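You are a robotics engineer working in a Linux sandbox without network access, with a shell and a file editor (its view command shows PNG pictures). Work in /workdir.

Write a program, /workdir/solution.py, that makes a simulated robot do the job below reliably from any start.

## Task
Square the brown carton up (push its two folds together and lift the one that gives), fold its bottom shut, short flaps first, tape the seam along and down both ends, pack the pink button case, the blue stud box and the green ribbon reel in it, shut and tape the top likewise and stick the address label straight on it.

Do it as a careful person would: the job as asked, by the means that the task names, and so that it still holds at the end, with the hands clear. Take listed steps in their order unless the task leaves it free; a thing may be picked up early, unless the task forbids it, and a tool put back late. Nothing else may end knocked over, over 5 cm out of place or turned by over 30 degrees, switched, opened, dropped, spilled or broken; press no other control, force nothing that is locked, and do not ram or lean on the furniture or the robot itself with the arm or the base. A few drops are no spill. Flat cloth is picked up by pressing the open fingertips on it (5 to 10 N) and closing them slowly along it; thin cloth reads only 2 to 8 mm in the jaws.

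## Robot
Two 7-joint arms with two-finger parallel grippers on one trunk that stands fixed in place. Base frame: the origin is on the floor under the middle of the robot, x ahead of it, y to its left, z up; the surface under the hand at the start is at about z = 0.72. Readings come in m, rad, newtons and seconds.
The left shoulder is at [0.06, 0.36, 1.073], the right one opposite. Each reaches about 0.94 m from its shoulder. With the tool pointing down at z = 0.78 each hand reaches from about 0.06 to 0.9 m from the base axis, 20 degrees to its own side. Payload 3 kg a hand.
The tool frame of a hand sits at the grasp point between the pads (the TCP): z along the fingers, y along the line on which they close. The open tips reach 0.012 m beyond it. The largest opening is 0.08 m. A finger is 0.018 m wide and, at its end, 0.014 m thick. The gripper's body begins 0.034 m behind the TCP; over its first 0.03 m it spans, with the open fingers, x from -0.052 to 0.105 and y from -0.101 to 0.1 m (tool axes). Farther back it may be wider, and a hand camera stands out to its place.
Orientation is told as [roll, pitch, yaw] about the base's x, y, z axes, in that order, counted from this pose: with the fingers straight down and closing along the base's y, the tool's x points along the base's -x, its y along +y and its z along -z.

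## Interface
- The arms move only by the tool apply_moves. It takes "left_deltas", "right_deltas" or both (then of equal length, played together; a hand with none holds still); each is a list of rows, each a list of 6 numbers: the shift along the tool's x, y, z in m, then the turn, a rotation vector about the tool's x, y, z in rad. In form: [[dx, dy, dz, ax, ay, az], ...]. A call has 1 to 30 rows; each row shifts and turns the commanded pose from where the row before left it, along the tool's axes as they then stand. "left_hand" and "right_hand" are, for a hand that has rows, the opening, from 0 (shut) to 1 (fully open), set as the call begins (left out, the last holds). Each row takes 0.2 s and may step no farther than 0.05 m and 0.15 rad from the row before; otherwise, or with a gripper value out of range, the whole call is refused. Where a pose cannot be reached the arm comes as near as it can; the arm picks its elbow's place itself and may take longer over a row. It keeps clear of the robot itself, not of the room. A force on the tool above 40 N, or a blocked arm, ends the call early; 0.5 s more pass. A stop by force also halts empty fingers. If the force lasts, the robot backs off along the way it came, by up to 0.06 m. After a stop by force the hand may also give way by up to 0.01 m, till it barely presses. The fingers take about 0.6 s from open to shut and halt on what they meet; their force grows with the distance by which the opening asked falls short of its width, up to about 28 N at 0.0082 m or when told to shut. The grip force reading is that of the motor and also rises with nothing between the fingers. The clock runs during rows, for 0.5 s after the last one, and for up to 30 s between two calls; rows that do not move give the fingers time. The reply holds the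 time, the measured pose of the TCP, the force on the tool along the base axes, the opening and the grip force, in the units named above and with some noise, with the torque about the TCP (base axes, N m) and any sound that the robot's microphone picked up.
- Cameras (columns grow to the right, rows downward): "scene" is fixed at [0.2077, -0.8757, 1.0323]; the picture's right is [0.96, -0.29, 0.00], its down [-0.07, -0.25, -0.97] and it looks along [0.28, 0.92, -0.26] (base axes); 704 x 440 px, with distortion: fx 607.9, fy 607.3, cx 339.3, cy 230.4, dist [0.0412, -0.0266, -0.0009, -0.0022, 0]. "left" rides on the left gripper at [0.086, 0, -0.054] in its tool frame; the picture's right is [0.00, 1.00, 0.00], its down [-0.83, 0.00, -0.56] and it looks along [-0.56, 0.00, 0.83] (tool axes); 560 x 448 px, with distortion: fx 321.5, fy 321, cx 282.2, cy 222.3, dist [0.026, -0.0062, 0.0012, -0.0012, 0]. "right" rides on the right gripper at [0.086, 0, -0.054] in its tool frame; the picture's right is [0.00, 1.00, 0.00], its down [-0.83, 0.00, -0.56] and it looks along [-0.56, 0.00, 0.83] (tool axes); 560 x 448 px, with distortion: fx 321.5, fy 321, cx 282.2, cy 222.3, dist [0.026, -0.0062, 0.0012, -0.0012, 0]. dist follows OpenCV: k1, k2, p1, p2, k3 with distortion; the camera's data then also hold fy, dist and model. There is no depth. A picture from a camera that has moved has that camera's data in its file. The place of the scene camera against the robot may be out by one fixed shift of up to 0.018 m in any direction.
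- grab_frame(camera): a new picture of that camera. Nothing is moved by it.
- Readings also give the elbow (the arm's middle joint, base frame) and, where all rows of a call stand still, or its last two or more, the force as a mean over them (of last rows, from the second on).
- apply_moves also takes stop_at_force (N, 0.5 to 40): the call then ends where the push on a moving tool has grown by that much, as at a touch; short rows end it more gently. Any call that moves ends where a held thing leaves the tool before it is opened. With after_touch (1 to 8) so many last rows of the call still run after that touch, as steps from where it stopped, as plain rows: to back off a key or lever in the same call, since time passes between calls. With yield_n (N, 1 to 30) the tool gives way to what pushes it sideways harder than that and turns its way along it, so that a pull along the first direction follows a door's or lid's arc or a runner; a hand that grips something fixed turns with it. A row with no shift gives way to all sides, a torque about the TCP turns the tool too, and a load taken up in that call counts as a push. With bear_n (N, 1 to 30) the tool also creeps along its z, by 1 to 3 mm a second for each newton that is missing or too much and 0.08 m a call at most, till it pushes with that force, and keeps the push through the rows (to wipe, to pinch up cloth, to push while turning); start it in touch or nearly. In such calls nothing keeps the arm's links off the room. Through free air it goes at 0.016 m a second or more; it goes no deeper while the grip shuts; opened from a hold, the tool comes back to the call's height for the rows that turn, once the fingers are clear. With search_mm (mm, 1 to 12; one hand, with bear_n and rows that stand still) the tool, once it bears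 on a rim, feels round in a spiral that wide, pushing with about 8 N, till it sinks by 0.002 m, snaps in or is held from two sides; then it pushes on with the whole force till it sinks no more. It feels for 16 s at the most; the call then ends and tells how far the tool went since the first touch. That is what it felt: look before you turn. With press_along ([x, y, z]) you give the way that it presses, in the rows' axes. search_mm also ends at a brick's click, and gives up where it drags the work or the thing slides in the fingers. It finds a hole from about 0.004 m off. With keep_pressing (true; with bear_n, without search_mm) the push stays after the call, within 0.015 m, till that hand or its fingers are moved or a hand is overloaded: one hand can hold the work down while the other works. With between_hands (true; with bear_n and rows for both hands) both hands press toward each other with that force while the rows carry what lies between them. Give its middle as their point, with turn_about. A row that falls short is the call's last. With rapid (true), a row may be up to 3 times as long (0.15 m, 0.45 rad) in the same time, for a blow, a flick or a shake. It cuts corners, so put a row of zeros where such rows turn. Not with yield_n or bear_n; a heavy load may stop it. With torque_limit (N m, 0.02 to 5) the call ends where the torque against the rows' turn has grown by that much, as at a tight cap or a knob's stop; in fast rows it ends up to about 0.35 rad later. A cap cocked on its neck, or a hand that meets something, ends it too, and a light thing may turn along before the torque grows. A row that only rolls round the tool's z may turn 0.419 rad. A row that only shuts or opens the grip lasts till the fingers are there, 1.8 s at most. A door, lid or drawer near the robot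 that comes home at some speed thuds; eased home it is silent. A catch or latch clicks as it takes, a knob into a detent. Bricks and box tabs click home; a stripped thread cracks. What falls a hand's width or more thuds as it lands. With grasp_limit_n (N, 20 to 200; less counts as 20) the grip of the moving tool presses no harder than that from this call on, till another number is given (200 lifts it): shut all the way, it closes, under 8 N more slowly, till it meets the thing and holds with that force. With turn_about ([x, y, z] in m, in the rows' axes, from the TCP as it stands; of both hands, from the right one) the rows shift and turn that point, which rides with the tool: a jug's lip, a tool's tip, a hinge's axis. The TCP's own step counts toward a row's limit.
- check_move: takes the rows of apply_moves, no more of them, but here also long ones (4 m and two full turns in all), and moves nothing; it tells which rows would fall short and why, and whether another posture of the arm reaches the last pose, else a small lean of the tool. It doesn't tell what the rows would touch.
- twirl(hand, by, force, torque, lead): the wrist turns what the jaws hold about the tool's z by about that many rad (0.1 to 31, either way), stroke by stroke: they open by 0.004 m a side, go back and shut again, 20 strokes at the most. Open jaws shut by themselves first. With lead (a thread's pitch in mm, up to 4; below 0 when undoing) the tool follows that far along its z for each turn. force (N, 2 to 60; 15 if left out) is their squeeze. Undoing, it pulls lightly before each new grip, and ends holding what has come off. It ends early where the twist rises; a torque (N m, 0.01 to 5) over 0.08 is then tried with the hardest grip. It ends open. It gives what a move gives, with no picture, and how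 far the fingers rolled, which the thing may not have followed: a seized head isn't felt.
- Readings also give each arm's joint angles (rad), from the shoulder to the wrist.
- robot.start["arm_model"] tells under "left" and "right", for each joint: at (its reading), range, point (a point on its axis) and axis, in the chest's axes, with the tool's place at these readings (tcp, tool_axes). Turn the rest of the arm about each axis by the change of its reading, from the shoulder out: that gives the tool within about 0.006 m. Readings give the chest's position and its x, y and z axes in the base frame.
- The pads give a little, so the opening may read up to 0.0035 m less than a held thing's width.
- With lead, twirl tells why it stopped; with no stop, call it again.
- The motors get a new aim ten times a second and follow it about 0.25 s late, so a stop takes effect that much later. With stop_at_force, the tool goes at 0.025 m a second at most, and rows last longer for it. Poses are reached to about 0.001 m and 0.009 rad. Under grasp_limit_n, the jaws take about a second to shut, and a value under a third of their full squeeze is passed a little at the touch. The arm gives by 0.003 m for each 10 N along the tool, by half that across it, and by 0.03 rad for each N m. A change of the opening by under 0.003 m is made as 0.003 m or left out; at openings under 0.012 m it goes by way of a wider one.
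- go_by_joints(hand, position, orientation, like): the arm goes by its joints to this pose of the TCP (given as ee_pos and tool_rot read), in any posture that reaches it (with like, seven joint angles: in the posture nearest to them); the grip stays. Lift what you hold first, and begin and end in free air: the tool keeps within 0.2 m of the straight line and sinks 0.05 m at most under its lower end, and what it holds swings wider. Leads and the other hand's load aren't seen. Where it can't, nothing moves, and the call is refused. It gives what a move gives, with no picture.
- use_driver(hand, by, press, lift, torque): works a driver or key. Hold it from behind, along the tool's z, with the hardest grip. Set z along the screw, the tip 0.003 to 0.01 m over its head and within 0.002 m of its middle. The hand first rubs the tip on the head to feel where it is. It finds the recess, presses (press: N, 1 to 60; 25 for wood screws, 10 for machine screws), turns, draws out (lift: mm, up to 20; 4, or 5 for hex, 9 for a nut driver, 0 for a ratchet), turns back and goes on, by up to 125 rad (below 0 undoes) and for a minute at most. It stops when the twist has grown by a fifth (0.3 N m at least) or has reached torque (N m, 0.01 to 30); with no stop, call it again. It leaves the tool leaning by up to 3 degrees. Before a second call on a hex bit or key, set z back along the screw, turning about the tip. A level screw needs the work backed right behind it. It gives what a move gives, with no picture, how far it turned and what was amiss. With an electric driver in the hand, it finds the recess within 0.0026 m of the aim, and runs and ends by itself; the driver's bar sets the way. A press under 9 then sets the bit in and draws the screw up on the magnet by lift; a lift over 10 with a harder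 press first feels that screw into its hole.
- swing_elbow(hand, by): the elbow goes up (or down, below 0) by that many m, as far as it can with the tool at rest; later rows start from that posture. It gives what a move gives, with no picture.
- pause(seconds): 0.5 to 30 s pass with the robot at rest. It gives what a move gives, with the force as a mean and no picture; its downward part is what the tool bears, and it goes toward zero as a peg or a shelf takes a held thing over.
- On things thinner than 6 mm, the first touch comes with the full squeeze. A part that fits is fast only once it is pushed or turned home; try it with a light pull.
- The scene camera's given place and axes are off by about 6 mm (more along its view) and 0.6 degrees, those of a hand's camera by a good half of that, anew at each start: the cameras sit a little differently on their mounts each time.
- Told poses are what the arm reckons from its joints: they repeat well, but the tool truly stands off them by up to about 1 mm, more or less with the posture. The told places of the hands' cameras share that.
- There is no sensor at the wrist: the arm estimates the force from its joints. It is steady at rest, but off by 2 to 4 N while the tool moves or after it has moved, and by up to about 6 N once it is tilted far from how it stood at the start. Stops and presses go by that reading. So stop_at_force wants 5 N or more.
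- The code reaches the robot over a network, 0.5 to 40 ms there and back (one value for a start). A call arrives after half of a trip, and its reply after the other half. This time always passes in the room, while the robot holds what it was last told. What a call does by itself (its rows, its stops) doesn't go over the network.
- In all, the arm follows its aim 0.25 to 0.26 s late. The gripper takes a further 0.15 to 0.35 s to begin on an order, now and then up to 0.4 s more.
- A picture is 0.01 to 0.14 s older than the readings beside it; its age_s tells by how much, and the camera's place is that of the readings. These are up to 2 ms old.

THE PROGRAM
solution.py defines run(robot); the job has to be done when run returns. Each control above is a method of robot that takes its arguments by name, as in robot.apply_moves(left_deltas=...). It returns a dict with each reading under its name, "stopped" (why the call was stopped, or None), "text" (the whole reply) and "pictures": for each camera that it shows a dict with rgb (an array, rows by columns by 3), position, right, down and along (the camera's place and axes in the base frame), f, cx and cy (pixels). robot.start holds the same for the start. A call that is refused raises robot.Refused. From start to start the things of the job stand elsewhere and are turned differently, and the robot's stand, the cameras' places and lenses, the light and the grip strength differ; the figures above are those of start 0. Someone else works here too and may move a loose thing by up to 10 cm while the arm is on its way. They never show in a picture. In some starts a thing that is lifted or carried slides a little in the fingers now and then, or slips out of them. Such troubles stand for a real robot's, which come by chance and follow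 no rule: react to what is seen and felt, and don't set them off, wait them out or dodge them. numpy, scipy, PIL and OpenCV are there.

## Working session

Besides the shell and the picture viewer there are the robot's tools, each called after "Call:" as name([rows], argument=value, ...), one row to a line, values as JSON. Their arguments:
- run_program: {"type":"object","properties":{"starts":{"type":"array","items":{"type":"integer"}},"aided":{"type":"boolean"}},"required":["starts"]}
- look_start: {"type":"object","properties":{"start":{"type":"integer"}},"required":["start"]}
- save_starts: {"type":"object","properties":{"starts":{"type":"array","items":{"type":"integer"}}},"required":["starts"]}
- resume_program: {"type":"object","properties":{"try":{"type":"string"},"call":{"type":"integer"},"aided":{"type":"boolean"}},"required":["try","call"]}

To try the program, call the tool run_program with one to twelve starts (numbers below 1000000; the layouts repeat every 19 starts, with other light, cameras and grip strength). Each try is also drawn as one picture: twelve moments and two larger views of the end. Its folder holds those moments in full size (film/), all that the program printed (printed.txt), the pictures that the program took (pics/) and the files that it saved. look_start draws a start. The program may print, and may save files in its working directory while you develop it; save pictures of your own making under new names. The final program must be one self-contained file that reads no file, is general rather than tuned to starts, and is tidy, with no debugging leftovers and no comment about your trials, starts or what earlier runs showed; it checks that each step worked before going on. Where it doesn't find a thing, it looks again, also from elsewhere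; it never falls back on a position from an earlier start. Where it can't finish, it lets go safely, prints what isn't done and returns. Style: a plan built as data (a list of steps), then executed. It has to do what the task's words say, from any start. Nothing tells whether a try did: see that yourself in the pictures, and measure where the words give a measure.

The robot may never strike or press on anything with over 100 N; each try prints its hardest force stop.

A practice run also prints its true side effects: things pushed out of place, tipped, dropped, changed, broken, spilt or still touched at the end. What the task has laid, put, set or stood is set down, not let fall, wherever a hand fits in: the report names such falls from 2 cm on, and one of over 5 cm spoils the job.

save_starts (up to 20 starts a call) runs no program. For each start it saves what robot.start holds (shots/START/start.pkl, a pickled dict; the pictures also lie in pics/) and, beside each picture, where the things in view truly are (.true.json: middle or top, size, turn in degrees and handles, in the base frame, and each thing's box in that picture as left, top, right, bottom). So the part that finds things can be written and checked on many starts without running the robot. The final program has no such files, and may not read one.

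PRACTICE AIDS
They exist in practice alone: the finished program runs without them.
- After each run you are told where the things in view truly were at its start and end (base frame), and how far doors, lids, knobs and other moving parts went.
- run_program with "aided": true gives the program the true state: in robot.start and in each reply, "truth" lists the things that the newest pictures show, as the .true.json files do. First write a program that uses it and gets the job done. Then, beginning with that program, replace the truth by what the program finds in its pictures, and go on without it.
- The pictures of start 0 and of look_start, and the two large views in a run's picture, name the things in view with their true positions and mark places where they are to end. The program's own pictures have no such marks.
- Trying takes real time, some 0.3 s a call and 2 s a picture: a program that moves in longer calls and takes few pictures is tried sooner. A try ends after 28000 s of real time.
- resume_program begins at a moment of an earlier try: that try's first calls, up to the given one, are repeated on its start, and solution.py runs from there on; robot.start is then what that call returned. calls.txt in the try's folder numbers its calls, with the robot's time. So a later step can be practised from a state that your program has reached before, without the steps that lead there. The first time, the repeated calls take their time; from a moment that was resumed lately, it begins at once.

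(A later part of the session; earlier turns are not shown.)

```bash
cd /workdir; cat src/f_motions.py
```

```text
# ---------------------------------------------------------------- motions; each function gives its variants, the best first

SQUEEZE = 0.0055
PALM_LEANS = (12, 16, 6)
SQUARED = shift(y=-0.045)
OVER_THE_TOP = (108, 115, 122, 130)
REEL_PITCH = 10
AT_CARTON = ("carton",)


def drag_motions(start, end):
    """Both hands press on the flat carton and slide it over the table."""
    for ahead, lean in ((0, 0), (0.03, 0), (0.06, 0), (0.06, 15)):
        def press(frame, lift=0.0):
            return {"left": pointing(frame @ shift(0, 0.05, 0.006 + lift), -90),
                    "right": pointing(frame @ shift(ahead, -0.2, 0.009 + lift) @ turn(X, lean), -90)}

        yield Motion([Leg([press(start, 0.12), press(start, 0.02)], gap=0.048), Leg([press(start)], 0.003),
                      Leg([press(blend(start, end, part)) for part in np.linspace(0.2, 1, 5)], 0.008),
                      Leg([press(end, 0.12)])], AT_CARTON)


def fold_finger(flat, angle, reach, lean):
    """The right fingertips' edge at the fold that gives, when its wall has been turned up by the angle."""
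    along = RIGHT_FOLD + SHORT_WALL + np.interp(angle, (66, 100), (0, SQUARED[1, 3])) - reach * cos(angle)
    return {"right": pointing(flat @ shift(0, along, BOARD + reach * sin(angle)) @ turn(X, lean), -90, FINGER_HALF_WIDTH)}


def square_motions(flat):
    """The folds are pushed together; the right one gives and is lifted over the top, so that it springs back square.

    The left hand stays till the right one presses from above; the wall that rises against it shifts the carton.
    """
    def left(along, height, lean=5):
        return {"left": pointing(flat @ shift(0, LEFT_FOLD + along, height) @ turn(X, -lean), -90, -FINGER_HALF_WIDTH)}

    def right(angle, reach, lean=20, lift=0.0):
        return fold_finger(raised(flat, lift), angle, reach, lean)

    yield Motion([
        Leg([left(0.01, height) | right(0, 0.151, 14, height) for height in (0.13, 0.02)], gap=0.048),
        Leg([left(0.01, 0.004) | right(0, 0.151, 14, 0.0035)], 0.004),
        Leg([left(-0.005, 0.0035) | right(0, 0.135, 14, 0.003)], CREEP),
        Leg([left(-0.005, 0.0035) | right(5, 0.135, 16), left(-0.004, 0.0035) | right(10, 0.136, 18),
             left(-0.002, 0.004, 6) | right(20, 0.139), left(0, 0.0045, 8) | right(30, 0.14)], 0.004),
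        Leg([left(0, 0.006, 9) | right(42, 0.1405), left(-0.002, 0.009, 11) | right(55, 0.141),
             left(-0.003, 0.0125, 12) | right(66, 0.1415)], 0.006),
        Leg([right(80, 0.143), right(90, 0.144), right(102, 0.144)], 0.003), Leg([right(102, 0.137)], CREEP),
        Leg([left(0.012, 0.0125, 12)], 0.004), Leg([left(0.03, 0.12, 12), left(0.08, 0.22, 12)]),
        *(Leg([right(angle, 0.1375, 20 - (angle - 100) / 3)], 0.006) for angle in OVER_THE_TOP),
        Leg([right(125, 0.16, 12), right(100, 0.165), right(100, 0.25)], 0.012)], AT_CARTON)


def palms(body, point, spin, depth, lean):
    """Both hands' fingertips on the short walls of a body; the wrists lean that far toward the spin from its z."""
    result = {}
    for hand in HANDS:
        wall = body @ shift(point[0], SIDE[hand] * HALF_LENGTH, point[1]) @ turn(Y, spin - 90) @ turn(X, 90 * SIDE[hand])
        result[hand] = wall @ shift(FINGER_HALF_WIDTH, 0, depth) @ turn(Y, -lean) @ fingertip(FINGER_HALF_WIDTH)
    return result


def squeezed_carry(bodies, point, spin, lean, gap):
    """Takes a body between both hands at its first pose and sets it down at its last; the second leg is the squeeze."""
    def at(body, depth):
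        return palms(body, point, spin, depth, lean)

    first, last = bodies[0], bodies[-1]
    return Motion([Leg([at(raised(first, 0.09), -0.032), at(first, -0.028)], gap=gap),
                   Leg([at(first, -0.012), at(first, SQUEEZE)], 0.003),
                   Leg([at(body, SQUEEZE) for body in bodies[1:-1]], 0.01),
                   Leg([at(last, SQUEEZE), at(last, -0.008)], 0.004),
                   Leg([at(last, -0.022), at(raised(last, 0.1), -0.03)])], AT_CARTON)


def quarter_turn(start, end, half_x, half_z, lift):
    """Poses of a body's middle while it is tipped away from the robot, just clear of the table."""
    def at(angle, above):
        return raised(blend(start, end, angle / 90), above + half_z * cos(angle) + half_x * sin(angle)) @ turn(Y, angle)

    return [at(0, 0)] + [at(angle, lift) for angle in range(0, 91, 10)] + [at(90, 0)]


def stand_motions(start, end):
    """The lying tube is stood on its top flaps."""
    bodies = quarter_turn(start, end, HALF_TUBE, HALF_WIDTH, 0.012)
    return (squeezed_carry(bodies, (-0.025, height), spin, lean, 0.04)
            for lean in PALM_LEANS for height, spin in ((0.029, -25), (0.032, -33), (0.035, -40)))


def lay_motions(start, end):
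    """The carton, taped bottom up, is laid on its side with its open end toward the robot."""
    bodies = quarter_turn(start, end, HALF_WIDTH, (BOTTOM_UP + BOARD / 2) / 2, 0.012)
    return (squeezed_carry(bodies, (-0.05, 0.056), spin, lean, 0.014) for lean in PALM_LEANS for spin in (-75, -85, -65))


def raise_motions(start, end):
    """One hand pinches the upper flap of the lying carton and turns it upright."""
    half = (BOTTOM_UP + BOARD / 2) / 2
    bodies = quarter_turn(start, end, half, HALF_WIDTH, 0.02)
    for slant, spin, hand in itertools.product((30, 15, 45, 0), (90, -90), HANDS):
        grip = shift(0.016 - half, 0, HALF_WIDTH - BOARD / 2) @ turn(Z, -SIDE[hand] * slant) @ turn(Y, 90) @ turn(Z, spin)
        first, last = bodies[0] @ grip, raised(bodies[-1] @ grip, 0.006)
        yield Motion([Leg([{hand: raised(first, 0.03) @ shift(z=-0.07)}, {hand: first @ shift(z=-0.045)}], gap=0.034),
                      Leg([{hand: first}], 0.01), Leg([{hand: first}], gap=0, hold=1),
                      Leg([{hand: body @ grip} for body in bodies[1:-1]], 0.012), Leg([{hand: last}], 0.004),
                      Leg([{hand: last}], gap=0.03, hold=1), Leg([{hand: last @ shift(z=-0.08)}])], AT_CARTON, hand)


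def turned(frame, heading):
    return place(*frame[:3, 3], yaw_of(heading))


def push_motions(carton, goal):
    """The standing carton is slid and turned between the fingertips, which keep clear of short flaps that stand up."""
    bodies = [blend(carton.frame, goal, part) for part in np.linspace(0, 1, 6)]
    leans = (62,) if np.min(carton.short) > 60 else (25, 12)
    return (squeezed_carry(bodies, (0, carton.rim - 0.04), spin, lean, 0.06) for lean in leans for spin in (25, 0, 40))


def tuck_motions(carton):
    """Both short flaps are folded in, well past square, and held there."""
    deepest, lean = ((0.024, -0.033), 0) if carton.rim == BOTTOM_UP else ((0.029, -0.028), 8)

    def at(inward, height):
        return {hand: pointing(hinge(carton, 90 * side) @ shift(-inward, 0, height) @ turn(X, lean * side), -90 * side, 0, -0.055 * side)
                for hand, side in SIDE.items()}

    arc = [at(reach * sin(angle), reach * cos(angle)) for angle, reach in ((0, .05), (20, .048), (40, .045), (60, .04), (75, .037))]
    yield Motion([Leg([at(-0.025, 0.11), at(-0.025, 0.05)], gap=FULL_GAP),
                  Leg(arc + [at(0.035, 0), at(0.033, -0.018), at(*deepest)], 0.007, hold=8),
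                  Leg([at(0.035, -0.015), at(0.04, 0), at(0.04, 0.04), at(0.02, 0.11)], 0.015)], AT_CARTON)


def long_flap_motions(carton, face, leans, entry, fold, hold, leave):
    """Each hand folds a long flap, from outside (face 1) or inside (-1), through (angle, reach, off) stations."""
    for lean, sides, far_spin in itertools.product(leans, ((180, 0), (0, 180)), (0, 180)):
        def at(angle, reach, off, lift=0.0):
            result = {}
            for hand, side in zip(HANDS, sides):
                axes = turn(Y, lean + max(angle, 0) / 10) @ turn(Z, side or far_spin)
                corner = FINGER_HALF_WIDTH * np.clip(8 * face * vec(cos(angle), 0, sin(angle)) @ axes[:3, 0], -1, 1)
                point = raised(hinge(carton, side), lift) @ on_flap(angle, reach, face * (off + BOARD / 2))
                result[hand] = pointing(point @ axes, 0, corner)
            return result

        yield Motion([Leg([at(*entry[0], lift=0.05)] + [at(*station) for station in entry], gap=0.048),
                      Leg([at(*station) for station in fold], 0.01, hold=hold),
                      Leg([at(*station) for station in leave], 0.015)], AT_CARTON)


def close_motions(carton):
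    """The long flaps are folded down onto the short ones and held there."""
    first = min(np.min(carton.long), 10) - 2
    fold = [(angle, 0.05 - max(angle, 0) / 18000, 0) for angle in np.linspace(first, 90, 9)] + [(90, 0.045, -0.003)]
    return long_flap_motions(carton, 1, (39, 33), [(first, 0.075, 0.022), (first, 0.055, 0.014)], fold, 9,
                             [(70, 0.045, 0), (50, 0.045, 0), (30, 0.05, 0), (20, 0.1, 0.01)])


def spread_motions(carton):
    """The long flaps are folded outward, so that a hand can reach down between them."""
    return long_flap_motions(carton, -1, (36, 29), [(0, 0.09, 0.02), (0, 0.055, 0.02)],
                             [(angle, 0.052, 0) for angle in range(0, -106, -15)], 4,
                             [(-90, 0.055, 0), (-60, 0.06, 0.003), (-30, 0.09, 0.008), (-20, 0.13, 0.008)])


def ways_to_take(name):
    """Grips counted from the middle of one of the goods, with the fingers' play, the thing's spin and the hand.

    A box is taken aslant near one end: under an upright hand, its other end then reaches down to the carton's floor.
    """
    half = GOODS[name]
    grips = [pointing(shift(0.014 - half[0], 0, half[2] - 0.014) @ turn(Y, -pitch)) for pitch in (24, 12, 0)]
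    if name == REEL:
        grips = [pointing(shift(z=half[2] - 0.016) @ turn(Y, pitch)) for pitch in (REEL_PITCH, 0, 22)]
    return itertools.product(grips, (0.01, 0.005), range(0, 360, 30 if name == REEL else 180), HANDS)


def take_legs(name, hand, tool, play):
    return [Leg([{hand: raised(tool, 0.13)}, {hand: raised(tool, 0.035)}], gap=2 * GOODS[name][1] + 2 * play),
            Leg([{hand: tool}], 0.008), Leg([{hand: tool}], gap=0, hold=1)]


def pick_motions(name, frame):
    """Takes one of the goods for packing; the note names the hand and the grip."""
    for grip, play, spin, hand in ways_to_take(name):
        tool = frame @ turn(Z, spin) @ grip
        yield Motion(take_legs(name, hand, tool, play) + [Leg([{hand: raised(tool, 0.15)}])], (name,), (hand, grip))


def transfer_motions(name, start, end, lift):
    """Carries one of the goods to another place on the table, no higher than the lift."""
    for grip, play, spin, hand in ways_to_take(name):
        tools = [blend(start, end, part) @ turn(Z, spin) @ grip for part in np.linspace(0, 1, 5)]
        last = raised(tools[-1], 0.002)
        yield Motion(take_legs(name, hand, tools[0], play) + [
            Leg([{hand: raised(tool, lift)} for tool in tools] + [{hand: raised(last, 0.012)}]), Leg([{hand: last}], 0.005),
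            Leg([{hand: last}], gap=2 * GOODS[name][1] + 0.012, hold=1), Leg([{hand: raised(last, 0.13)}])], (name,), hand)


def slide_motions(name, start, end):
    """Presses the fingertips on one of the goods and slides it, where they find no room beside it."""
    for lean, spin, hand in itertools.product((0, -25, 25), range(0, 360, 45), HANDS):
        def at(part, height):
            top = blend(start, end, part) @ shift(z=GOODS[name][2] + height) @ turn(Z, spin)
            return {hand: pointing(top @ turn(Y, lean), 0, -FINGER_HALF_WIDTH * np.sign(lean))}

        yield Motion([Leg([at(0, 0.12), at(0, 0.012)], gap=0.02), Leg([at(0, -0.004)], CREEP),
                      Leg([at(part, -0.004) for part in np.linspace(0.25, 1, 4)], 0.004), Leg([at(1, 0.12)])], (name,))


def pack_motions(name, carton, ends, hand, grip):
    """Lowers a box to one of the carton's ends, or the reel onto the boxes, between the short flaps' ways; the note names the end."""
    half = GOODS[name]
    corners = carry(pointing(np.eye(4)) @ np.linalg.inv(grip), list(itertools.product(*zip(-half, half))))
    along = max(HALF_LENGTH - BOARD - 0.002 - corners[:, 0].max(), 0.016)
    entry, inside, pitch = (0.008, 0.001, REEL_PITCH) if name == REEL else (max(along - 0.012, 0.018), along, 0)
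    for end in ends:
        def at(offset, height):
            return {hand: pointing(carton.frame @ turn(Z, 90 * end) @ shift(offset, 0, height) @ turn(Y, pitch))}

        yield Motion([Leg([at(entry, 0.24), at(entry, 0.1)], 0.015), Leg([at(entry, 0.072), at(inside, 0.066), at(inside, 0.06)], 0.005),
                      Leg([at(inside, 0.06)], gap=2 * half[1] + 0.012, hold=1), Leg([at(inside, 0.1), at(entry, 0.22)], 0.015)],
                     AT_CARTON, end)


def put_back_motions(hand, tool, gap, work):
    last = {hand: raised(tool, 0.001)}
    for height in (0.15, 0.08):
        high = {hand: raised(tool, height)}
        yield Motion([Leg([high, {hand: raised(tool, 0.02)}]), Leg([last], 0.004), Leg([last], gap=gap, hold=1), Leg([high])], (work,))


def gun_motions(gun, gap):
    """Goes down to the gun's handle, takes or lets go of it, and rises again."""
    def at(height, ahead=0.0):
        return {"right": raised(gun @ shift(ahead) @ GUN_GRIP, height)}

    for ahead in (0, 0.06):
        yield Motion([Leg([at(0.2, ahead), at(0.08)], gap=None if gap else 0.05), Leg([at(0.02)]), Leg([at(0)], 0.003),
                      Leg([at(0)], gap=gap, hold=1), Leg([at(0.08), at(0.2, ahead)])], ("gun", "table"), ("right", GUN_GRIP))


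ROLLER = 0.012
ON_WALL = HALF_LENGTH + ROLLER
BY_WALL = ON_WALL + 0.003
TAIL = 0.044
TACK = [(ON_WALL + 0.015, 0.04, 96), (ON_WALL + 0.01, -0.02, 101), (BY_WALL, -TAIL - 0.002, 106), (BY_WALL, -0.014, 106)]
CLIMB = [(BY_WALL, 0.008, 100), (ON_WALL - 0.005, 0.016, 96), (0.1, 0.016, 95), (0.1, 0.009, 95), (0.08, 0.009, 85)]
ALONG = [(0.06, 0.009, 65), (0.03, 0.008, 50), (-0.09, 0.008, 38)]
DESCEND = [(-0.1, 0.008, 31), (-HALF_LENGTH, 0.009, 25), (-0.116, 0.008, 22), (-0.1215, 0.002, 22), (-BY_WALL, -0.012, 22), (-BY_WALL, -TAIL, 22)]
TILT = [(-BY_WALL, -TAIL, slope) for slope in (30, 38)]
CUT = [(0.003 - ON_WALL, -TAIL, slope) for slope in (46, 50, 54, 58)]
LEAVE = [(-0.13, -0.04, 54), (-0.125, 0.02, 56), (-0.03, 0.1, 60)]


def roller_poses(carton, grip, stations):
    """Stations are (place along the seam, height over the lid, slope of the gun) of the roller."""
    return [{"right": lid(carton) @ shift(0, along, height) @ turn(Z, 90) @ turn(Y, slope) @ turn(X, 90) @ grip}
            for along, height, slope in stations]


def holder(carton, along, heading, lean, height):
    """The left hand with a finger on either long flap, beside the tape."""
    point = lid(carton) @ shift(0, along, height) @ turn(Z, heading) @ turn(Y, lean)
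    return {"left": pointing(point, 180, FINGER_HALF_WIDTH)}


def gun_look_motions(carton):
    """The left hand's camera looks at the gun's handle, across the fingers that hold it, where the tape begins."""
    first, *onward = (each["right"] for each in roller_poses(carton, GUN_GRIP, TACK + CLIMB + ALONG + DESCEND + TILT + CUT))
    handle = carry(first @ np.linalg.inv(GUN_GRIP), (-0.23, 0.033, 0))
    for tilt, heading in itertools.product((80, 65), (-90, -75, -105, -60)):
        yield Motion([Leg([{"left": viewpoint(handle, 0.3, tilt, yaw_of(carton.frame) + heading), "right": first}])],
                     AT_CARTON, None, {"right": onward})


def tape_start_motions(carton, grip):
    """The left hand holds the flaps shut while the gun goes to two places on the near end, and from there up onto the lid."""
    onward = {"right": [each["right"] for each in roller_poses(carton, grip, ALONG + DESCEND + TILT + CUT + LEAVE)]}
    tack, climb = roller_poses(carton, grip, TACK), roller_poses(carton, grip, CLIMB)
    for heading, lean in ((225, 25), (215, 20), (215, 28), (210, 35)):
        def hold(height):
            return holder(carton, -0.05, heading, lean, height)

        yield Motion([Leg([hold(0.08) | tack[0]]), Leg([hold(0.08), hold(0.01)], 0.015, FULL_GAP), Leg([hold(-0.005)], 0.005),
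                      Leg(tack[1:-1], 0.012), Leg(tack[-1:], 0.008), Leg(climb[:-1], 0.006), Leg(climb[-1:], 0.004),
                      Leg([hold(0.03), {"left": shift(-0.02, 0.03) @ hold(0.08)["left"]}], 0.015)], AT_CARTON, None, onward)


def tape_end_motions(carton, grip):
    """The left hand holds the carton from behind the gun while the tape is drawn down the far end and cut."""
    for heading, lean in ((90, 30), (90, 40), (105, 25), (75, 35)):
        def hold(height):
            return holder(carton, 0.06, heading, lean, height)

        yield Motion([Leg([hold(0.08) | roller_poses(carton, grip, ALONG)[-1]]), Leg([hold(0.08), hold(0.01)], 0.015, FULL_GAP),
                      Leg([hold(-0.005)], 0.005), Leg(roller_poses(carton, grip, DESCEND), 0.005), Leg(roller_poses(carton, grip, TILT), 0.01),
                      *(Leg([each], 0.004) for each in roller_poses(carton, grip, CUT)),
                      Leg(roller_poses(carton, grip, LEAVE[:2]), 0.01), Leg([hold(0.03), {"left": shift(0, 0.05) @ hold(0.1)["left"]}]),
                      Leg(roller_poses(carton, grip, LEAVE[2:]))], AT_CARTON)


def dab_legs(carton, grip, station, depth):
    """A quick push of the roller on an end wall, and back; under a slow one the gun would give in the fingers."""
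    along, height, slope = station
    return [Leg([each]) for each in roller_poses(carton, grip, [(np.sign(along) * (ON_WALL - depth), height, slope), station])]


def label_grip(spin):
    return shift(0.016 - LABEL_HALF[0], 0, 0.005) @ turn(Y, 135) @ turn(Z, spin) @ fingertip()


def peel_motions(label):
    """Pinches the end of the label that juts out of the feeder and peels it off; the note is the hand's spin."""
    for spin in (90, -90):
        def at(ahead, lift, back=0.0):
            return {"left": label @ shift(ahead, 0, lift) @ label_grip(spin) @ shift(z=-back)}

        yield Motion([Leg([at(0, 0.03, 0.05), at(0, 0, 0.03)], gap=0.036), Leg([at(0, 0)], 0.006), Leg([at(0, 0)], gap=0, hold=1),
                      Leg([at(0.002, 0.02), at(0.008, 0.05), at(0.02, 0.12)], 0.005)], ("feeder", "table"), spin)


def stick_motions(carton, spin):
    """Trails the hanging label onto the lid, along the seam, and lets go; the note is where it then lies."""
    hanging = 2 * LABEL_HALF[0] - 0.016
    for aside, heading in itertools.product((-0.025, 0.025), (-90, 90)):
        target = lid(carton) @ shift(aside) @ turn(Z, heading)

        def at(height, back=0.0):
            along = LABEL_HALF[0] - math.sqrt(hanging ** 2 - min(height, 0.08) ** 2) - back
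            return {"left": target @ shift(along, 0, height) @ turn(Y, 135) @ turn(Z, spin) @ fingertip()}

        yield Motion([Leg([at(0.16), at(0.09)], 0.015), Leg([at(height) for height in (0.08, 0.07, 0.055, 0.04, 0.025, 0.012)], 0.005),
                      Leg([at(0.017)], gap=0.012, hold=1), Leg([at(0.017, 0.04)], 0.004),
                      Leg([{"left": raised(at(0.017, 0.05)["left"], 0.08)}])], AT_CARTON, target)


def press_motions(label):
    """Dabs the label down all over with the fingertips."""
    for spin, hand in itertools.product((0, 180), HANDS):
        def at(along, height):
            return {hand: pointing(label @ shift(along, 0, height), spin)}

        dabs = [at(along, height) for along in (0, 0.023, 0.046, -0.023, -0.046) for height in (0.008, -0.003, -0.003, 0.008)]
        yield Motion([Leg([at(0, 0.08), at(0, 0.02)], gap=0.03), Leg(dabs, 0.005), Leg([at(0, 0.1)])], AT_CARTON)


def look_motions(target, distance, views):
    """Views are {hand: (tilt, heading)} of cameras that look at the target."""
    for view in views:
        yield Motion([Leg([{hand: viewpoint(target, distance, *angles) for hand, angles in view.items()}], gap=FULL_GAP)])
```

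```bash
cd /workdir; cat src/off.py; cat src/b_arm.py
```

```text
"""offline helpers: exec(open('/workdir/src/off.py').read())"""
import os, sys, builtins, pickle, glob, time
os.makedirs('/tmp/off', exist_ok=True); os.chdir('/tmp/off')
for f in sorted(glob.glob('/workdir/src/[a-w]_*.py')): exec(compile(open(f).read(), f, 'exec'))
np.set_printoptions(precision=4, suppress=True, linewidth=160)
def fm(v, k=3): return ' '.join('%.*f' % (k, x) for x in np.ravel(v))
class Fake:
    class Refused(Exception): pass
    def __init__(s, start): s.start = start
def rig_at(run, n):
    d = glob.glob('/workdir/runs/%s*' % run)[0]
    return Rig(Fake(pickle.load(open(d + '/reps.pkl', 'rb'))[n]))
TRUTH = pickle.load(open('/workdir/src/truth19.pkl', 'rb'))
def truth_room(rig, L):
    rig.obstacles['table'] = [Box(shift(L[0] - 0.2, L[1] - 0.6, 0.62), vec(0.29, 1.01, 0.1))]
    rig.obstacles['leaflet'] = leaflet_boxes(shift(L[0] - 0.098, L[1], 0.72))
    rig.obstacles['clutter'] = [Box(shift(L[0] + x, L[1] + y, 0.72), vec(0.022, 0.022, 0.11)) for x, y in ((-0.161, -0.408), (-0.241, -0.45), (-0.161, -0.493))]
def true_frames(T):
    F = lambda n, z, a=0: place(*T[n]['centre'][:2], z, T[n]['yaw'] + a)
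    out = {n: F(n, 0.72 + h[2]) for n, h in GOODS.items() if n in T}
    if 'red tape gun' in T: out['gun'] = F('red tape gun', 0.749) @ shift(0.1415, -0.0505)
    if 'address label' in T: out['label'] = F('address label', 0.795, 90)
    if 'brown carton' in T: out['flat'] = F('brown carton', 0.72, 90)
    return out
def fake_rig(st):
    rig = rig_at('078', 520); T = TRUTH[st]
    for h in HANDS: rig.reading[h + '_joint angles'] = list(REST); rig.aim[h] = tool_pose(h, REST); rig.reading[h + '_finger_gap'] = 0.08
    rig.L = T['leaflet']['centre']; truth_room(rig, rig.L); rig.F = true_frames(T)
    rig.obstacles['gun'] = gun_boxes(rig.F['gun']); rig.obstacles['feeder'] = feeder_boxes(rig.F['label'])
    return rig
def explain(rig, motion, keep=()):
    if motion is None: return 'unreachable'
    room, goals = rig.rate(motion, keep); work = motion.work; paths = paths_of(motion.legs)
    if goals is None: return 'unreachable'
    steps = subdivide({h: p[0] for h, p in paths.items()}, paths, 0.03, 0.14); out = []; B = {}
    for h in paths:
        on = subdivide({h: paths[h][-1]}, {h: motion.onward.get(h, paths[h][-1:])}, 0.03, 0.14)[h]
        q = follow(h, goals.get(h, rig.joints(h)), steps[h] + on)[0]; b = rig.balls(h, q, rig.widest(h, motion)); n = len(b); B[h] = b[:len(steps[h]) + 1]
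        for name, boxes in rig.obstacles.items():
            hi = WRIST_BALLS if name in work else ARM_BALLS + len(HAND_BALLS) if (name == 'table' and work) else b.shape[1]
            g = box_gap(b[:, BASE_BALLS:hi, None], boxes); k = np.unravel_index(g.argmin(), g.shape); out.append((g.min(), '%s:%s b%d @%d%%' % (h[0], name, k[1] + BASE_BALLS, 100 * k[0] / n)))
        g = own_gap(b); out.append((g.min(), '%s:own @%d%%' % (h[0], 100 * g.argmin() / n)))
        mg = joint_margin(q).min(); sw = np.abs(np.diff(q, axis=0)).max(); extra = locals().get('extra', '') + (' [%s m%.2f s%.1f]' % (h[0], mg, sw) if mg < 0.1 or sw > 0.5 else '')
    if len(paths) == 2: g = ball_gap(B['left'], B['right']) - ARMS_APART; out.append((g.min(), 'arms @%d%%' % (100 * g.argmin() / len(g))))
    return '; '.join('%d %s' % (1000 * g, t) for g, t in sorted(out)[:2]) + extra
def ev(rig, boxes, motions, gun=False, **k):
    rig.obstacles['carton'] = boxes; g = rig.obstacles['gun']
    if gun: rig.load['right'] = held(GUN_BALLS, GUN_GRIP); del rig.obstacles['gun']; rig.reading['right_finger_gap'] = 0.022
    r, q, m = rig.choose(motions, **k); rig.last = (m, explain(rig, m) if getattr(rig, 'loud', 0) else '')
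    rig.load['right'] = NOTHING; rig.obstacles['gun'] = g; rig.reading['right_finger_gap'] = 0.08
    return r
def sv(rig, c, f, *a, **k): return ev(rig, standing_boxes(c), f(c, *a), **k)
def ogrid(title, xs, ys, fs):
    print(title, '  cols y =', fm(ys, 2))
    for x in xs: print('  x=%.2f ' % x + ' | '.join(' '.join(('%3d' % max(-99, 1000 * r) if r > -0.9 else '  .') for r in (f(x, y) for y in ys)) for f in fs), flush=True)
class _U(pickle.Unpickler):
    def persistent_load(self, i): return None if i[0] == 'rig' else globals()[i[0]](*i[1])
import io
def loads(b): return _U(io.BytesIO(b)).load()
def data(run): return loads(open(glob.glob('/workdir/runs/%s/data.pkl' % run)[0], 'rb').read())
def job_at(run, n):
    s = loads(pickle.load(open(glob.glob('/workdir/runs/%s/states.pkl' % run)[0], 'rb'))[n][1])
    job = Job.__new__(Job); job.rig = Rig(Fake(data(run)['reps'][n])); vars(job).update(s['job']); vars(job.rig).update(s['rig']); return job
def trace(run, a, b, hands=HANDS, frame=None):
    D = data(run)['reps']
    for n in range(a, b + 1):
        r = D[n]
        if r['control'] == 'grab_frame': continue
        for h in hands:
            aim = D[n + 1]['aim'][h] if n + 1 in D else r['aim'][h]; p = vec(*r[h + '_ee_pos'])
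            print(n, r['control'][:5], 't=%.1f' % r['t'], h[0], 'p', fm(p, 4), 'e', fm((p - aim[:3, 3]) * 1000, 1), 'F', fm(r[h + '_wrist_force'], 1), 'g', r[h + '_finger_gap'], 'q', fm(r[h + '_joint angles'], 2) if joint_margin(vec(*r[h + '_joint angles'])) < 0.15 else '')
def pic_files(run):
    """call number -> picture file"""
    d = glob.glob('/workdir/runs/%s' % run)[0]; D = data(run)['reps']
    calls = [n for n in sorted(D) if D[n]['control'] == 'grab_frame']
    files = sorted((f for f in glob.glob(d + '/pics/*.png') if not os.path.basename(f).startswith('000')), key=lambda f: int(os.path.basename(f).split('_')[0]))
    return dict(zip(calls[::-1], files[::-1]))
def mont(items, cols=3, scale=0.7, out='/tmp/m.png'):
    ims = []
    for it in items:
        label, im = it if isinstance(it, tuple) else (os.path.basename(it), cv2.imread(it))
        im = cv2.resize(im, None, fx=scale, fy=scale, interpolation=cv2.INTER_AREA if scale < 1 else cv2.INTER_CUBIC); cv2.putText(im, str(label), (4, 14), 0, 0.5, (0, 255, 255), 1); ims.append(im)
    h, w = max(i.shape[0] for i in ims), max(i.shape[1] for i in ims); M = np.zeros((h * math.ceil(len(ims) / cols), w * cols, 3), np.uint8)
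    for k, im in enumerate(ims): M[k // cols * h:k // cols * h + im.shape[0], k % cols * w:k % cols * w + im.shape[1]] = im
    cv2.imwrite(out, M)
def show(run, calls, **k):
    P = pic_files(run); mont([(n, cv2.imread(P[n])) for n in calls if n in P], **k)
import json
def load_pic(f):
    c = json.load(open(f[:-3] + 'json')); c['rgb'] = cv2.imread(f)[..., ::-1].copy(); c['file'] = f; c['hand'] = f[:-4].split('_')[-1]; return c
def survey_pics(st):
    d = glob.glob('/workdir/runs/07[01]_start%d' % st)[0]
    return [load_pic(f) for f in sorted(glob.glob(d + '/pics/*.png')) if not os.path.basename(f).startswith('000')]
def view_of(p, rep=None, errors=None):
    h = p['hand']; cam = pose(p['position'], vec(p['right'], p['down'], p['along']).T); tool = cam @ np.linalg.inv(CAMERA_MOUNT)
    f = finger_cover(rep[h + '_finger_gap'] if rep else 0.08); balls = np.c_[carry(tool, f[:, :3]), f[:, 3]]
    if rep: o = OTHER[h]; balls = np.vstack([balls, arm_balls(o, vec(*rep[o + '_joint angles']), finger_balls(rep[o + '_finger_gap']))[0, FOREARM_BALLS:]])
    v = View(p, h, balls)
    if errors: v.frame = v.frame @ errors[h]
    return v
class Run:
    def __init__(s, name):
        s.name = name; s.D = data(name); s.P = pic_files(name); f = '/tmp/off/cal_%s.pkl' % name
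        if not os.path.exists(f): pickle.dump(mount_errors([view_of(load_pic(s.P[n]), s.D['reps'][n]) for n in sorted(s.P)[:6]]), open(f, 'wb'))
        s.errors = pickle.load(open(f, 'rb'))
    def views(s, calls): return [view_of(load_pic(s.P[n]), s.D['reps'][n], s.errors) for n in calls]
def overlay(view, wire, frame, angles, k=2, crop=None, gain=1.4):
    im = cv2.resize(np.uint8(np.clip(view.rgb[..., ::-1] * (gain * 0.6 + 0.4 * view.clear[..., None] * gain), 0, 255)), None, fx=k, fy=k, interpolation=cv2.INTER_CUBIC)
    p, a, seen = wire.visible(frame, angles, [view]); px = view.project(p[seen[0]])[0]
    for q in px:
        if abs(q) < 3000: cv2.circle(im, (int(((q.real + .5) * k - .5) * 8), int(((q.imag + .5) * k - .5) * 8)), 8, (255, 255, 0), -1, cv2.LINE_AA, 3)
    if crop:
        c = ((px.real.max() + px.real.min()) / 2 * k, (px.imag.max() + px.imag.min()) / 2 * k); im = cv2.getRectSubPix(im, (crop, crop), (float(round(c[0])) + .5, float(round(c[1])) + .5))
    return im
def surveyed(run, k=0):
    """a Job after the survey of a run, without the places"""
    f = '/tmp/off/sv_%s_%d.pkl' % (run, k); D = data(run); P = pic_files(run); calls = sorted(P)[9 * k:9 * k + 9]
    job = Job(Fake(D['reps'][calls[-1]]))
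    if not os.path.exists(f):
        job.eyes.sweep = lambda **_: [view_of(load_pic(P[n]), D['reps'][n]) for n in calls]
        found = job.eyes.survey(0); pickle.dump((found, {n: [tuple(b) for b in bs] for n, bs in job.rig.obstacles.items()}, job.eyes.table), open(f, 'wb'))
    found, obs, job.eyes.table = pickle.load(open(f, 'rb')); job.rig.obstacles = {n: [Box(*b) for b in bs] for n, bs in obs.items()}
    for n, s in found.items(): job.note(n, s)
    for h in HANDS: job.rig.reading[h + '_joint angles'] = list(REST); job.rig.aim[h] = tool_pose(h, REST)
    return job
def layout_job(st):
    """a Job after a survey from the pictures of 070/071, with true cones"""
    f = '/tmp/off/lay_%d.pkl' % st
    if not os.path.exists(f):
        P = survey_pics(st); V = [view_of(P[k]) for k in (0, 1, 2, 4, 5, 6)]; E = pickle.load(open('/tmp/off/cal_s%d.pkl' % st, 'rb'))
        for v in V: v.frame = v.frame @ E[v.hand]
        t = table_corner(V); pickle.dump((t, {n: discover(n, V, t) for n in SIGNS}), open(f, 'wb'))
    table, found = pickle.load(open(f, 'rb')); rig = fake_rig(st); job = Job(rig.robot); job.rig = job.eyes.rig = rig; job.eyes.table = table
    rig.obstacles.update(table=table_boxes(table), wall=wall_boxes(table), leaflet=leaflet_boxes(found.pop('leaflet')))
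    rig.obstacles['clutter'] += [Box(shift(rig.L[0] + x, rig.L[1] + y, 0.72), vec(0.025, 0.025, 0.012)) for x, y in ((-0.331, -0.412), (-0.326, -0.5), (-0.406, -0.46))]
    for n, s in found.items(): job.note(n, s)
    return job


# ---------------------------------------------------------------- model of the arms

LINKS = [(0, 0, 0), (0, 0, -1), (0, 0.316, 1), (0.0825, 0, 1), (-0.0825, 0.384, -1), (0, 0, 1), (0.088, 0, 1)]
FLANGE_TO_TCP = 0.207
JOINT_LOW = vec(-2.862, -1.728, -2.862, 0.105, -2.862, -0.576, -3.648)
JOINT_HIGH = vec(2.862, 1.728, 2.862, 3.037, 2.862, 3.124, 2.077)
RIGHT_LINKS = [np.array(balls) for balls in (
    [(0, -.07, 0, .06), (0, -.02, 0, .06), (0, 0, -.12, .06), (0, 0, -.18, .062), (0, 0, -.26, .08)],
    [(0, 0, .02, .06), (0, 0, .07, .06), (0, -.07, .03, .055), (0, -.12, 0, .058), (0, -.17, 0, .058)],
    [(0, 0, -.06, .055), (0, 0, -.1, .058), (.04, .03, -.035, .055), (.0825, .06, 0, .066), (.0825, .02, 0, .055)],
    [(0, 0, .02, .055), (0, 0, .06, .066), (-.04, .035, .03, .055), (-.0825, .105, 0, .058), (-.0825, .06, 0, .055)],
    [(0, 0, -.22, .056), (0, .047, -.18, .05), (0, 0, -.17, .055), (0, .062, -.135, .05), (0, .072, -.09, .048),
     (0, .078, -.05, .049), (0, .045, 0, .05), (0, .08, 0, .052)],
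    [(0, 0, 0, .05), (.045, .015, 0, .05), (.088, .05, 0, .056), (.088, -.01, 0, .05)],
    [(0, 0, .075, .046), (.035, .035, .082, .028), (.048, .048, .085, .022)])]
LINK_BALLS = {"right": RIGHT_LINKS,
              "left": [balls * ((1, 1, -1, 1) if index % 2 else (1, -1, 1, 1)) for index, balls in enumerate(RIGHT_LINKS)]}
BASE_BALLS, UPPER_ARM_BALLS, FOREARM_BALLS, WRIST_BALLS, ARM_BALLS = 5, 15, 26, 32, 35
HAND_BALLS = np.array(
    [(0, y, -.054, .021) for y in np.linspace(-.083, .083, 7)] + [(0, y, -.08, .03) for y in np.linspace(-.072, .072, 5)]
    + [(-.037, y, z, .017) for y in (-.004, .004) for z in (-.06, -.075)]
    + [(x, y, z, .015) for x, z in ((.083, -.07), (.101, -.058)) for y in (-.01, .01)] + [(.055, 0, -.095, .016)])
NOTHING = np.zeros((0, 4))


def joint_signs(hand):
    mirror = -SIDE[hand]
    return vec(mirror, 1, mirror, -1, mirror, -1, mirror), vec(0, 0, 0, 0, 0, math.pi, mirror * math.pi / 4)


def shoulder(hand):
    return vec(0.06, 0.36 * SIDE[hand], 1.073)


def hand_mount(hand):
    return turn(Z, 180 + 45 * SIDE[hand])[:3, :3]


def link_step(index, angles):
    length, offset, twist = LINKS[index]
    tilt = np.array([[1, 0, 0], [0, 0, -twist], [0, twist, 0]]) if twist else np.eye(3)
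    spin = np.zeros((len(angles), 3, 3))
    spin[:, 0, 0] = spin[:, 1, 1] = np.cos(angles)
    spin[:, 1, 0] = np.sin(angles)
    spin[:, 0, 1], spin[:, 2, 2] = -spin[:, 1, 0], 1
    return X * length + tilt[:, 2] * offset, tilt @ spin


def link_frames(hand, joints):
    """Origins and axes of the seven links and the tool, for rows of joint angles."""
    signs, zero = joint_signs(hand)
    angles = np.atleast_2d(joints) * signs + zero
    origin, axes, frames = shoulder(hand)[None], np.eye(3)[None], []
    for index in range(7):
        offset, rotation = link_step(index, angles[:, index])
        origin, axes = origin + axes @ offset + np.zeros((len(angles), 1)), axes @ rotation
        frames.append((origin, axes))
    return frames + [(origin + axes[:, :, 2] * FLANGE_TO_TCP, axes @ hand_mount(hand))]


def tool_pose(hand, joints):
    origin, axes = link_frames(hand, joints)[-1]
    return pose(origin[0], axes[0])


def finger_balls(gap):
    return np.array([(0, side * (gap / 2 + y), z, radius) for side in (-1, 1)
                     for y, z, radius in ((.007, .003, .009), (.014, -.02, .013))])


def finger_cover(gap):
    """Balls that cover the fingers in their own camera's picture."""
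    return np.array([(0, side * (gap / 2 + y), z, radius) for side in (-1, 1)
                     for y, z, radius in ((.007, .004, .011), (.009, -.005, .012), (.015, -.018, .014), (.02, -.03, .017))])


def placed_balls(origins, axes, balls):
    result = np.empty((len(origins), len(balls), 4), np.float32)
    result[..., :3], result[..., 3] = origins[:, None] + balls[:, :3] @ axes.swapaxes(1, 2), balls[:, 3]
    return result


def arm_balls(hand, joints, extra=NOTHING):
    """Balls that enclose the arm, the hand and whatever extra rides with the tool."""
    groups = LINK_BALLS[hand] + [np.vstack([HAND_BALLS, extra])]
    return np.concatenate([placed_balls(*frame, balls) for frame, balls in zip(link_frames(hand, joints), groups)], 1)


def ball_gap(first, second):
    a, b = first[..., :3], second[..., :3]
    squares = (a * a).sum(-1)[..., None] + (b * b).sum(-1)[..., None, :] - 2 * a @ b.swapaxes(-1, -2)
    return ((np.sqrt(np.abs(squares)) - second[..., None, :, 3]).min(-1) - first[..., 3]).min(-1)


def own_gap(balls):
    """How far the wrist, the hand and its load stay from their own arm."""
    gap = ball_gap(balls[..., ARM_BALLS:, :], balls[..., :UPPER_ARM_BALLS, :])
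    gap = np.minimum(gap, ball_gap(balls[..., FOREARM_BALLS:ARM_BALLS, :], balls[..., :BASE_BALLS, :]))
    load = balls[..., ARM_BALLS + len(HAND_BALLS):, :]
    return np.minimum(gap, ball_gap(load, balls[..., :FOREARM_BALLS + 2, :])) if load.shape[-2] else gap


def joint_margin(joints):
    return np.minimum(joints - JOINT_LOW, JOINT_HIGH - joints).min(-1)


def postures(hand, target, margin=0.2, count=120):
    """All joint angles that reach a pose, sampled along the last joint."""
    signs, zero = joint_signs(hand)
    last = np.linspace(JOINT_LOW[6] + margin, JOINT_HIGH[6] - margin, count) * signs[6] + zero[6]
    offset, rotation = link_step(6, last)
    axes6 = target[:3, :3] @ hand_mount(hand).T @ rotation.transpose(0, 2, 1)
    back = shoulder(hand) - (target[:3, 3] - FLANGE_TO_TCP * target[:3, 2] - axes6 @ offset)
    upper, fore, knee = LINKS[2][1], LINKS[4][1], LINKS[3][0]
    a, b = math.hypot(upper, knee), math.hypot(fore, knee)
    found = []
    with np.errstate(invalid="ignore"):
        elbow = np.arccos((a * a + b * b - (back ** 2).sum(1)) / (2 * a * b))
        elbow += math.atan2(upper, knee) + math.atan2(fore, knee) - 2 * math.pi
        across = np.sign(knee - knee * np.cos(elbow) - upper * np.sin(elbow))
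        along = knee * np.sin(elbow) - upper * np.cos(elbow) - fore
        back6 = np.einsum("nji,nj->ni", axes6, back)
        rise = np.arcsin(along / np.hypot(back6[:, 0], back6[:, 1]))
        for bend in (rise, math.pi - rise):
            bend = (bend - np.arctan2(back6[:, 1], back6[:, 0]) + 1) % (2 * math.pi) - 1
            axes5 = axes6 @ link_step(5, bend)[1].transpose(0, 2, 1)
            back5 = np.einsum("nji,nj->ni", axes5, back)
            twist = np.arctan2(-back5[:, 1] * across, back5[:, 0] * across)
            axes3 = axes5 @ link_step(4, twist)[1].transpose(0, 2, 1) @ link_step(3, elbow)[1].transpose(0, 2, 1)
            for s in (1, -1):
                found.append(np.stack([np.arctan2(s * axes3[:, 1, 2], s * axes3[:, 0, 2]), s * np.arccos(axes3[:, 2, 2]),
                                       np.arctan2(s * axes3[:, 2, 1], -s * axes3[:, 2, 0]), elbow, twist, bend, last], 1))
    joints = (np.vstack(found) - zero) * signs
    return joints[joint_margin(joints) > margin]


def joint_step(hand, joints, target):
    """A damped least-motion step toward a pose that spares joints at their limits; gives the joints and the former error."""
    frames = link_frames(hand, joints)
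    tcp, axes = frames[-1]
    spins = np.stack([frame[1][:, :, 2] for frame in frames[:7]], 1) * joint_signs(hand)[0][:, None]
    levers = tcp[:, None] - np.stack([frame[0] for frame in frames[:7]], 1)
    columns = np.concatenate([np.cross(spins, levers), spins], -1)
    error = np.c_[target[:3, 3] - tcp, np.cross(axes.transpose(0, 2, 1), target[:3, :3].T).sum(1) / 2]
    for _ in range(2):
        change = (columns @ np.linalg.solve(columns.transpose(0, 2, 1) @ columns + 2e-5 * np.eye(6), error[..., None]))[..., 0]
        change /= np.maximum(1, np.abs(change).max(1, keepdims=True) / 0.3)
        beyond = (joints + change < JOINT_LOW + 0.03) | (joints + change > JOINT_HIGH - 0.03)
        if not beyond.any():
            break
        columns[beyond] = 0
    return joints + change, np.linalg.norm(error * (1, 1, 1, 0.2, 0.2, 0.2), axis=1)


def follow(hand, joints, path):
    """Joint angles along a path of small steps, as the arm finds them, from each first posture that gets through."""
    ways = np.array(np.atleast_2d(joints), float)[:, None]
    for target in path:
        joints, error = joint_step(hand, ways[:, -1], target)
        for _ in range(4):
            far = error > 0.004
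            if far.any():
                joints[far], error[far] = joint_step(hand, joints[far], target)
        ways = np.concatenate([ways, joints[:, None]], 1)[(error <= 0.004) & (joint_margin(joints) > 0)]
        if not len(ways):
            break
    return ways
```

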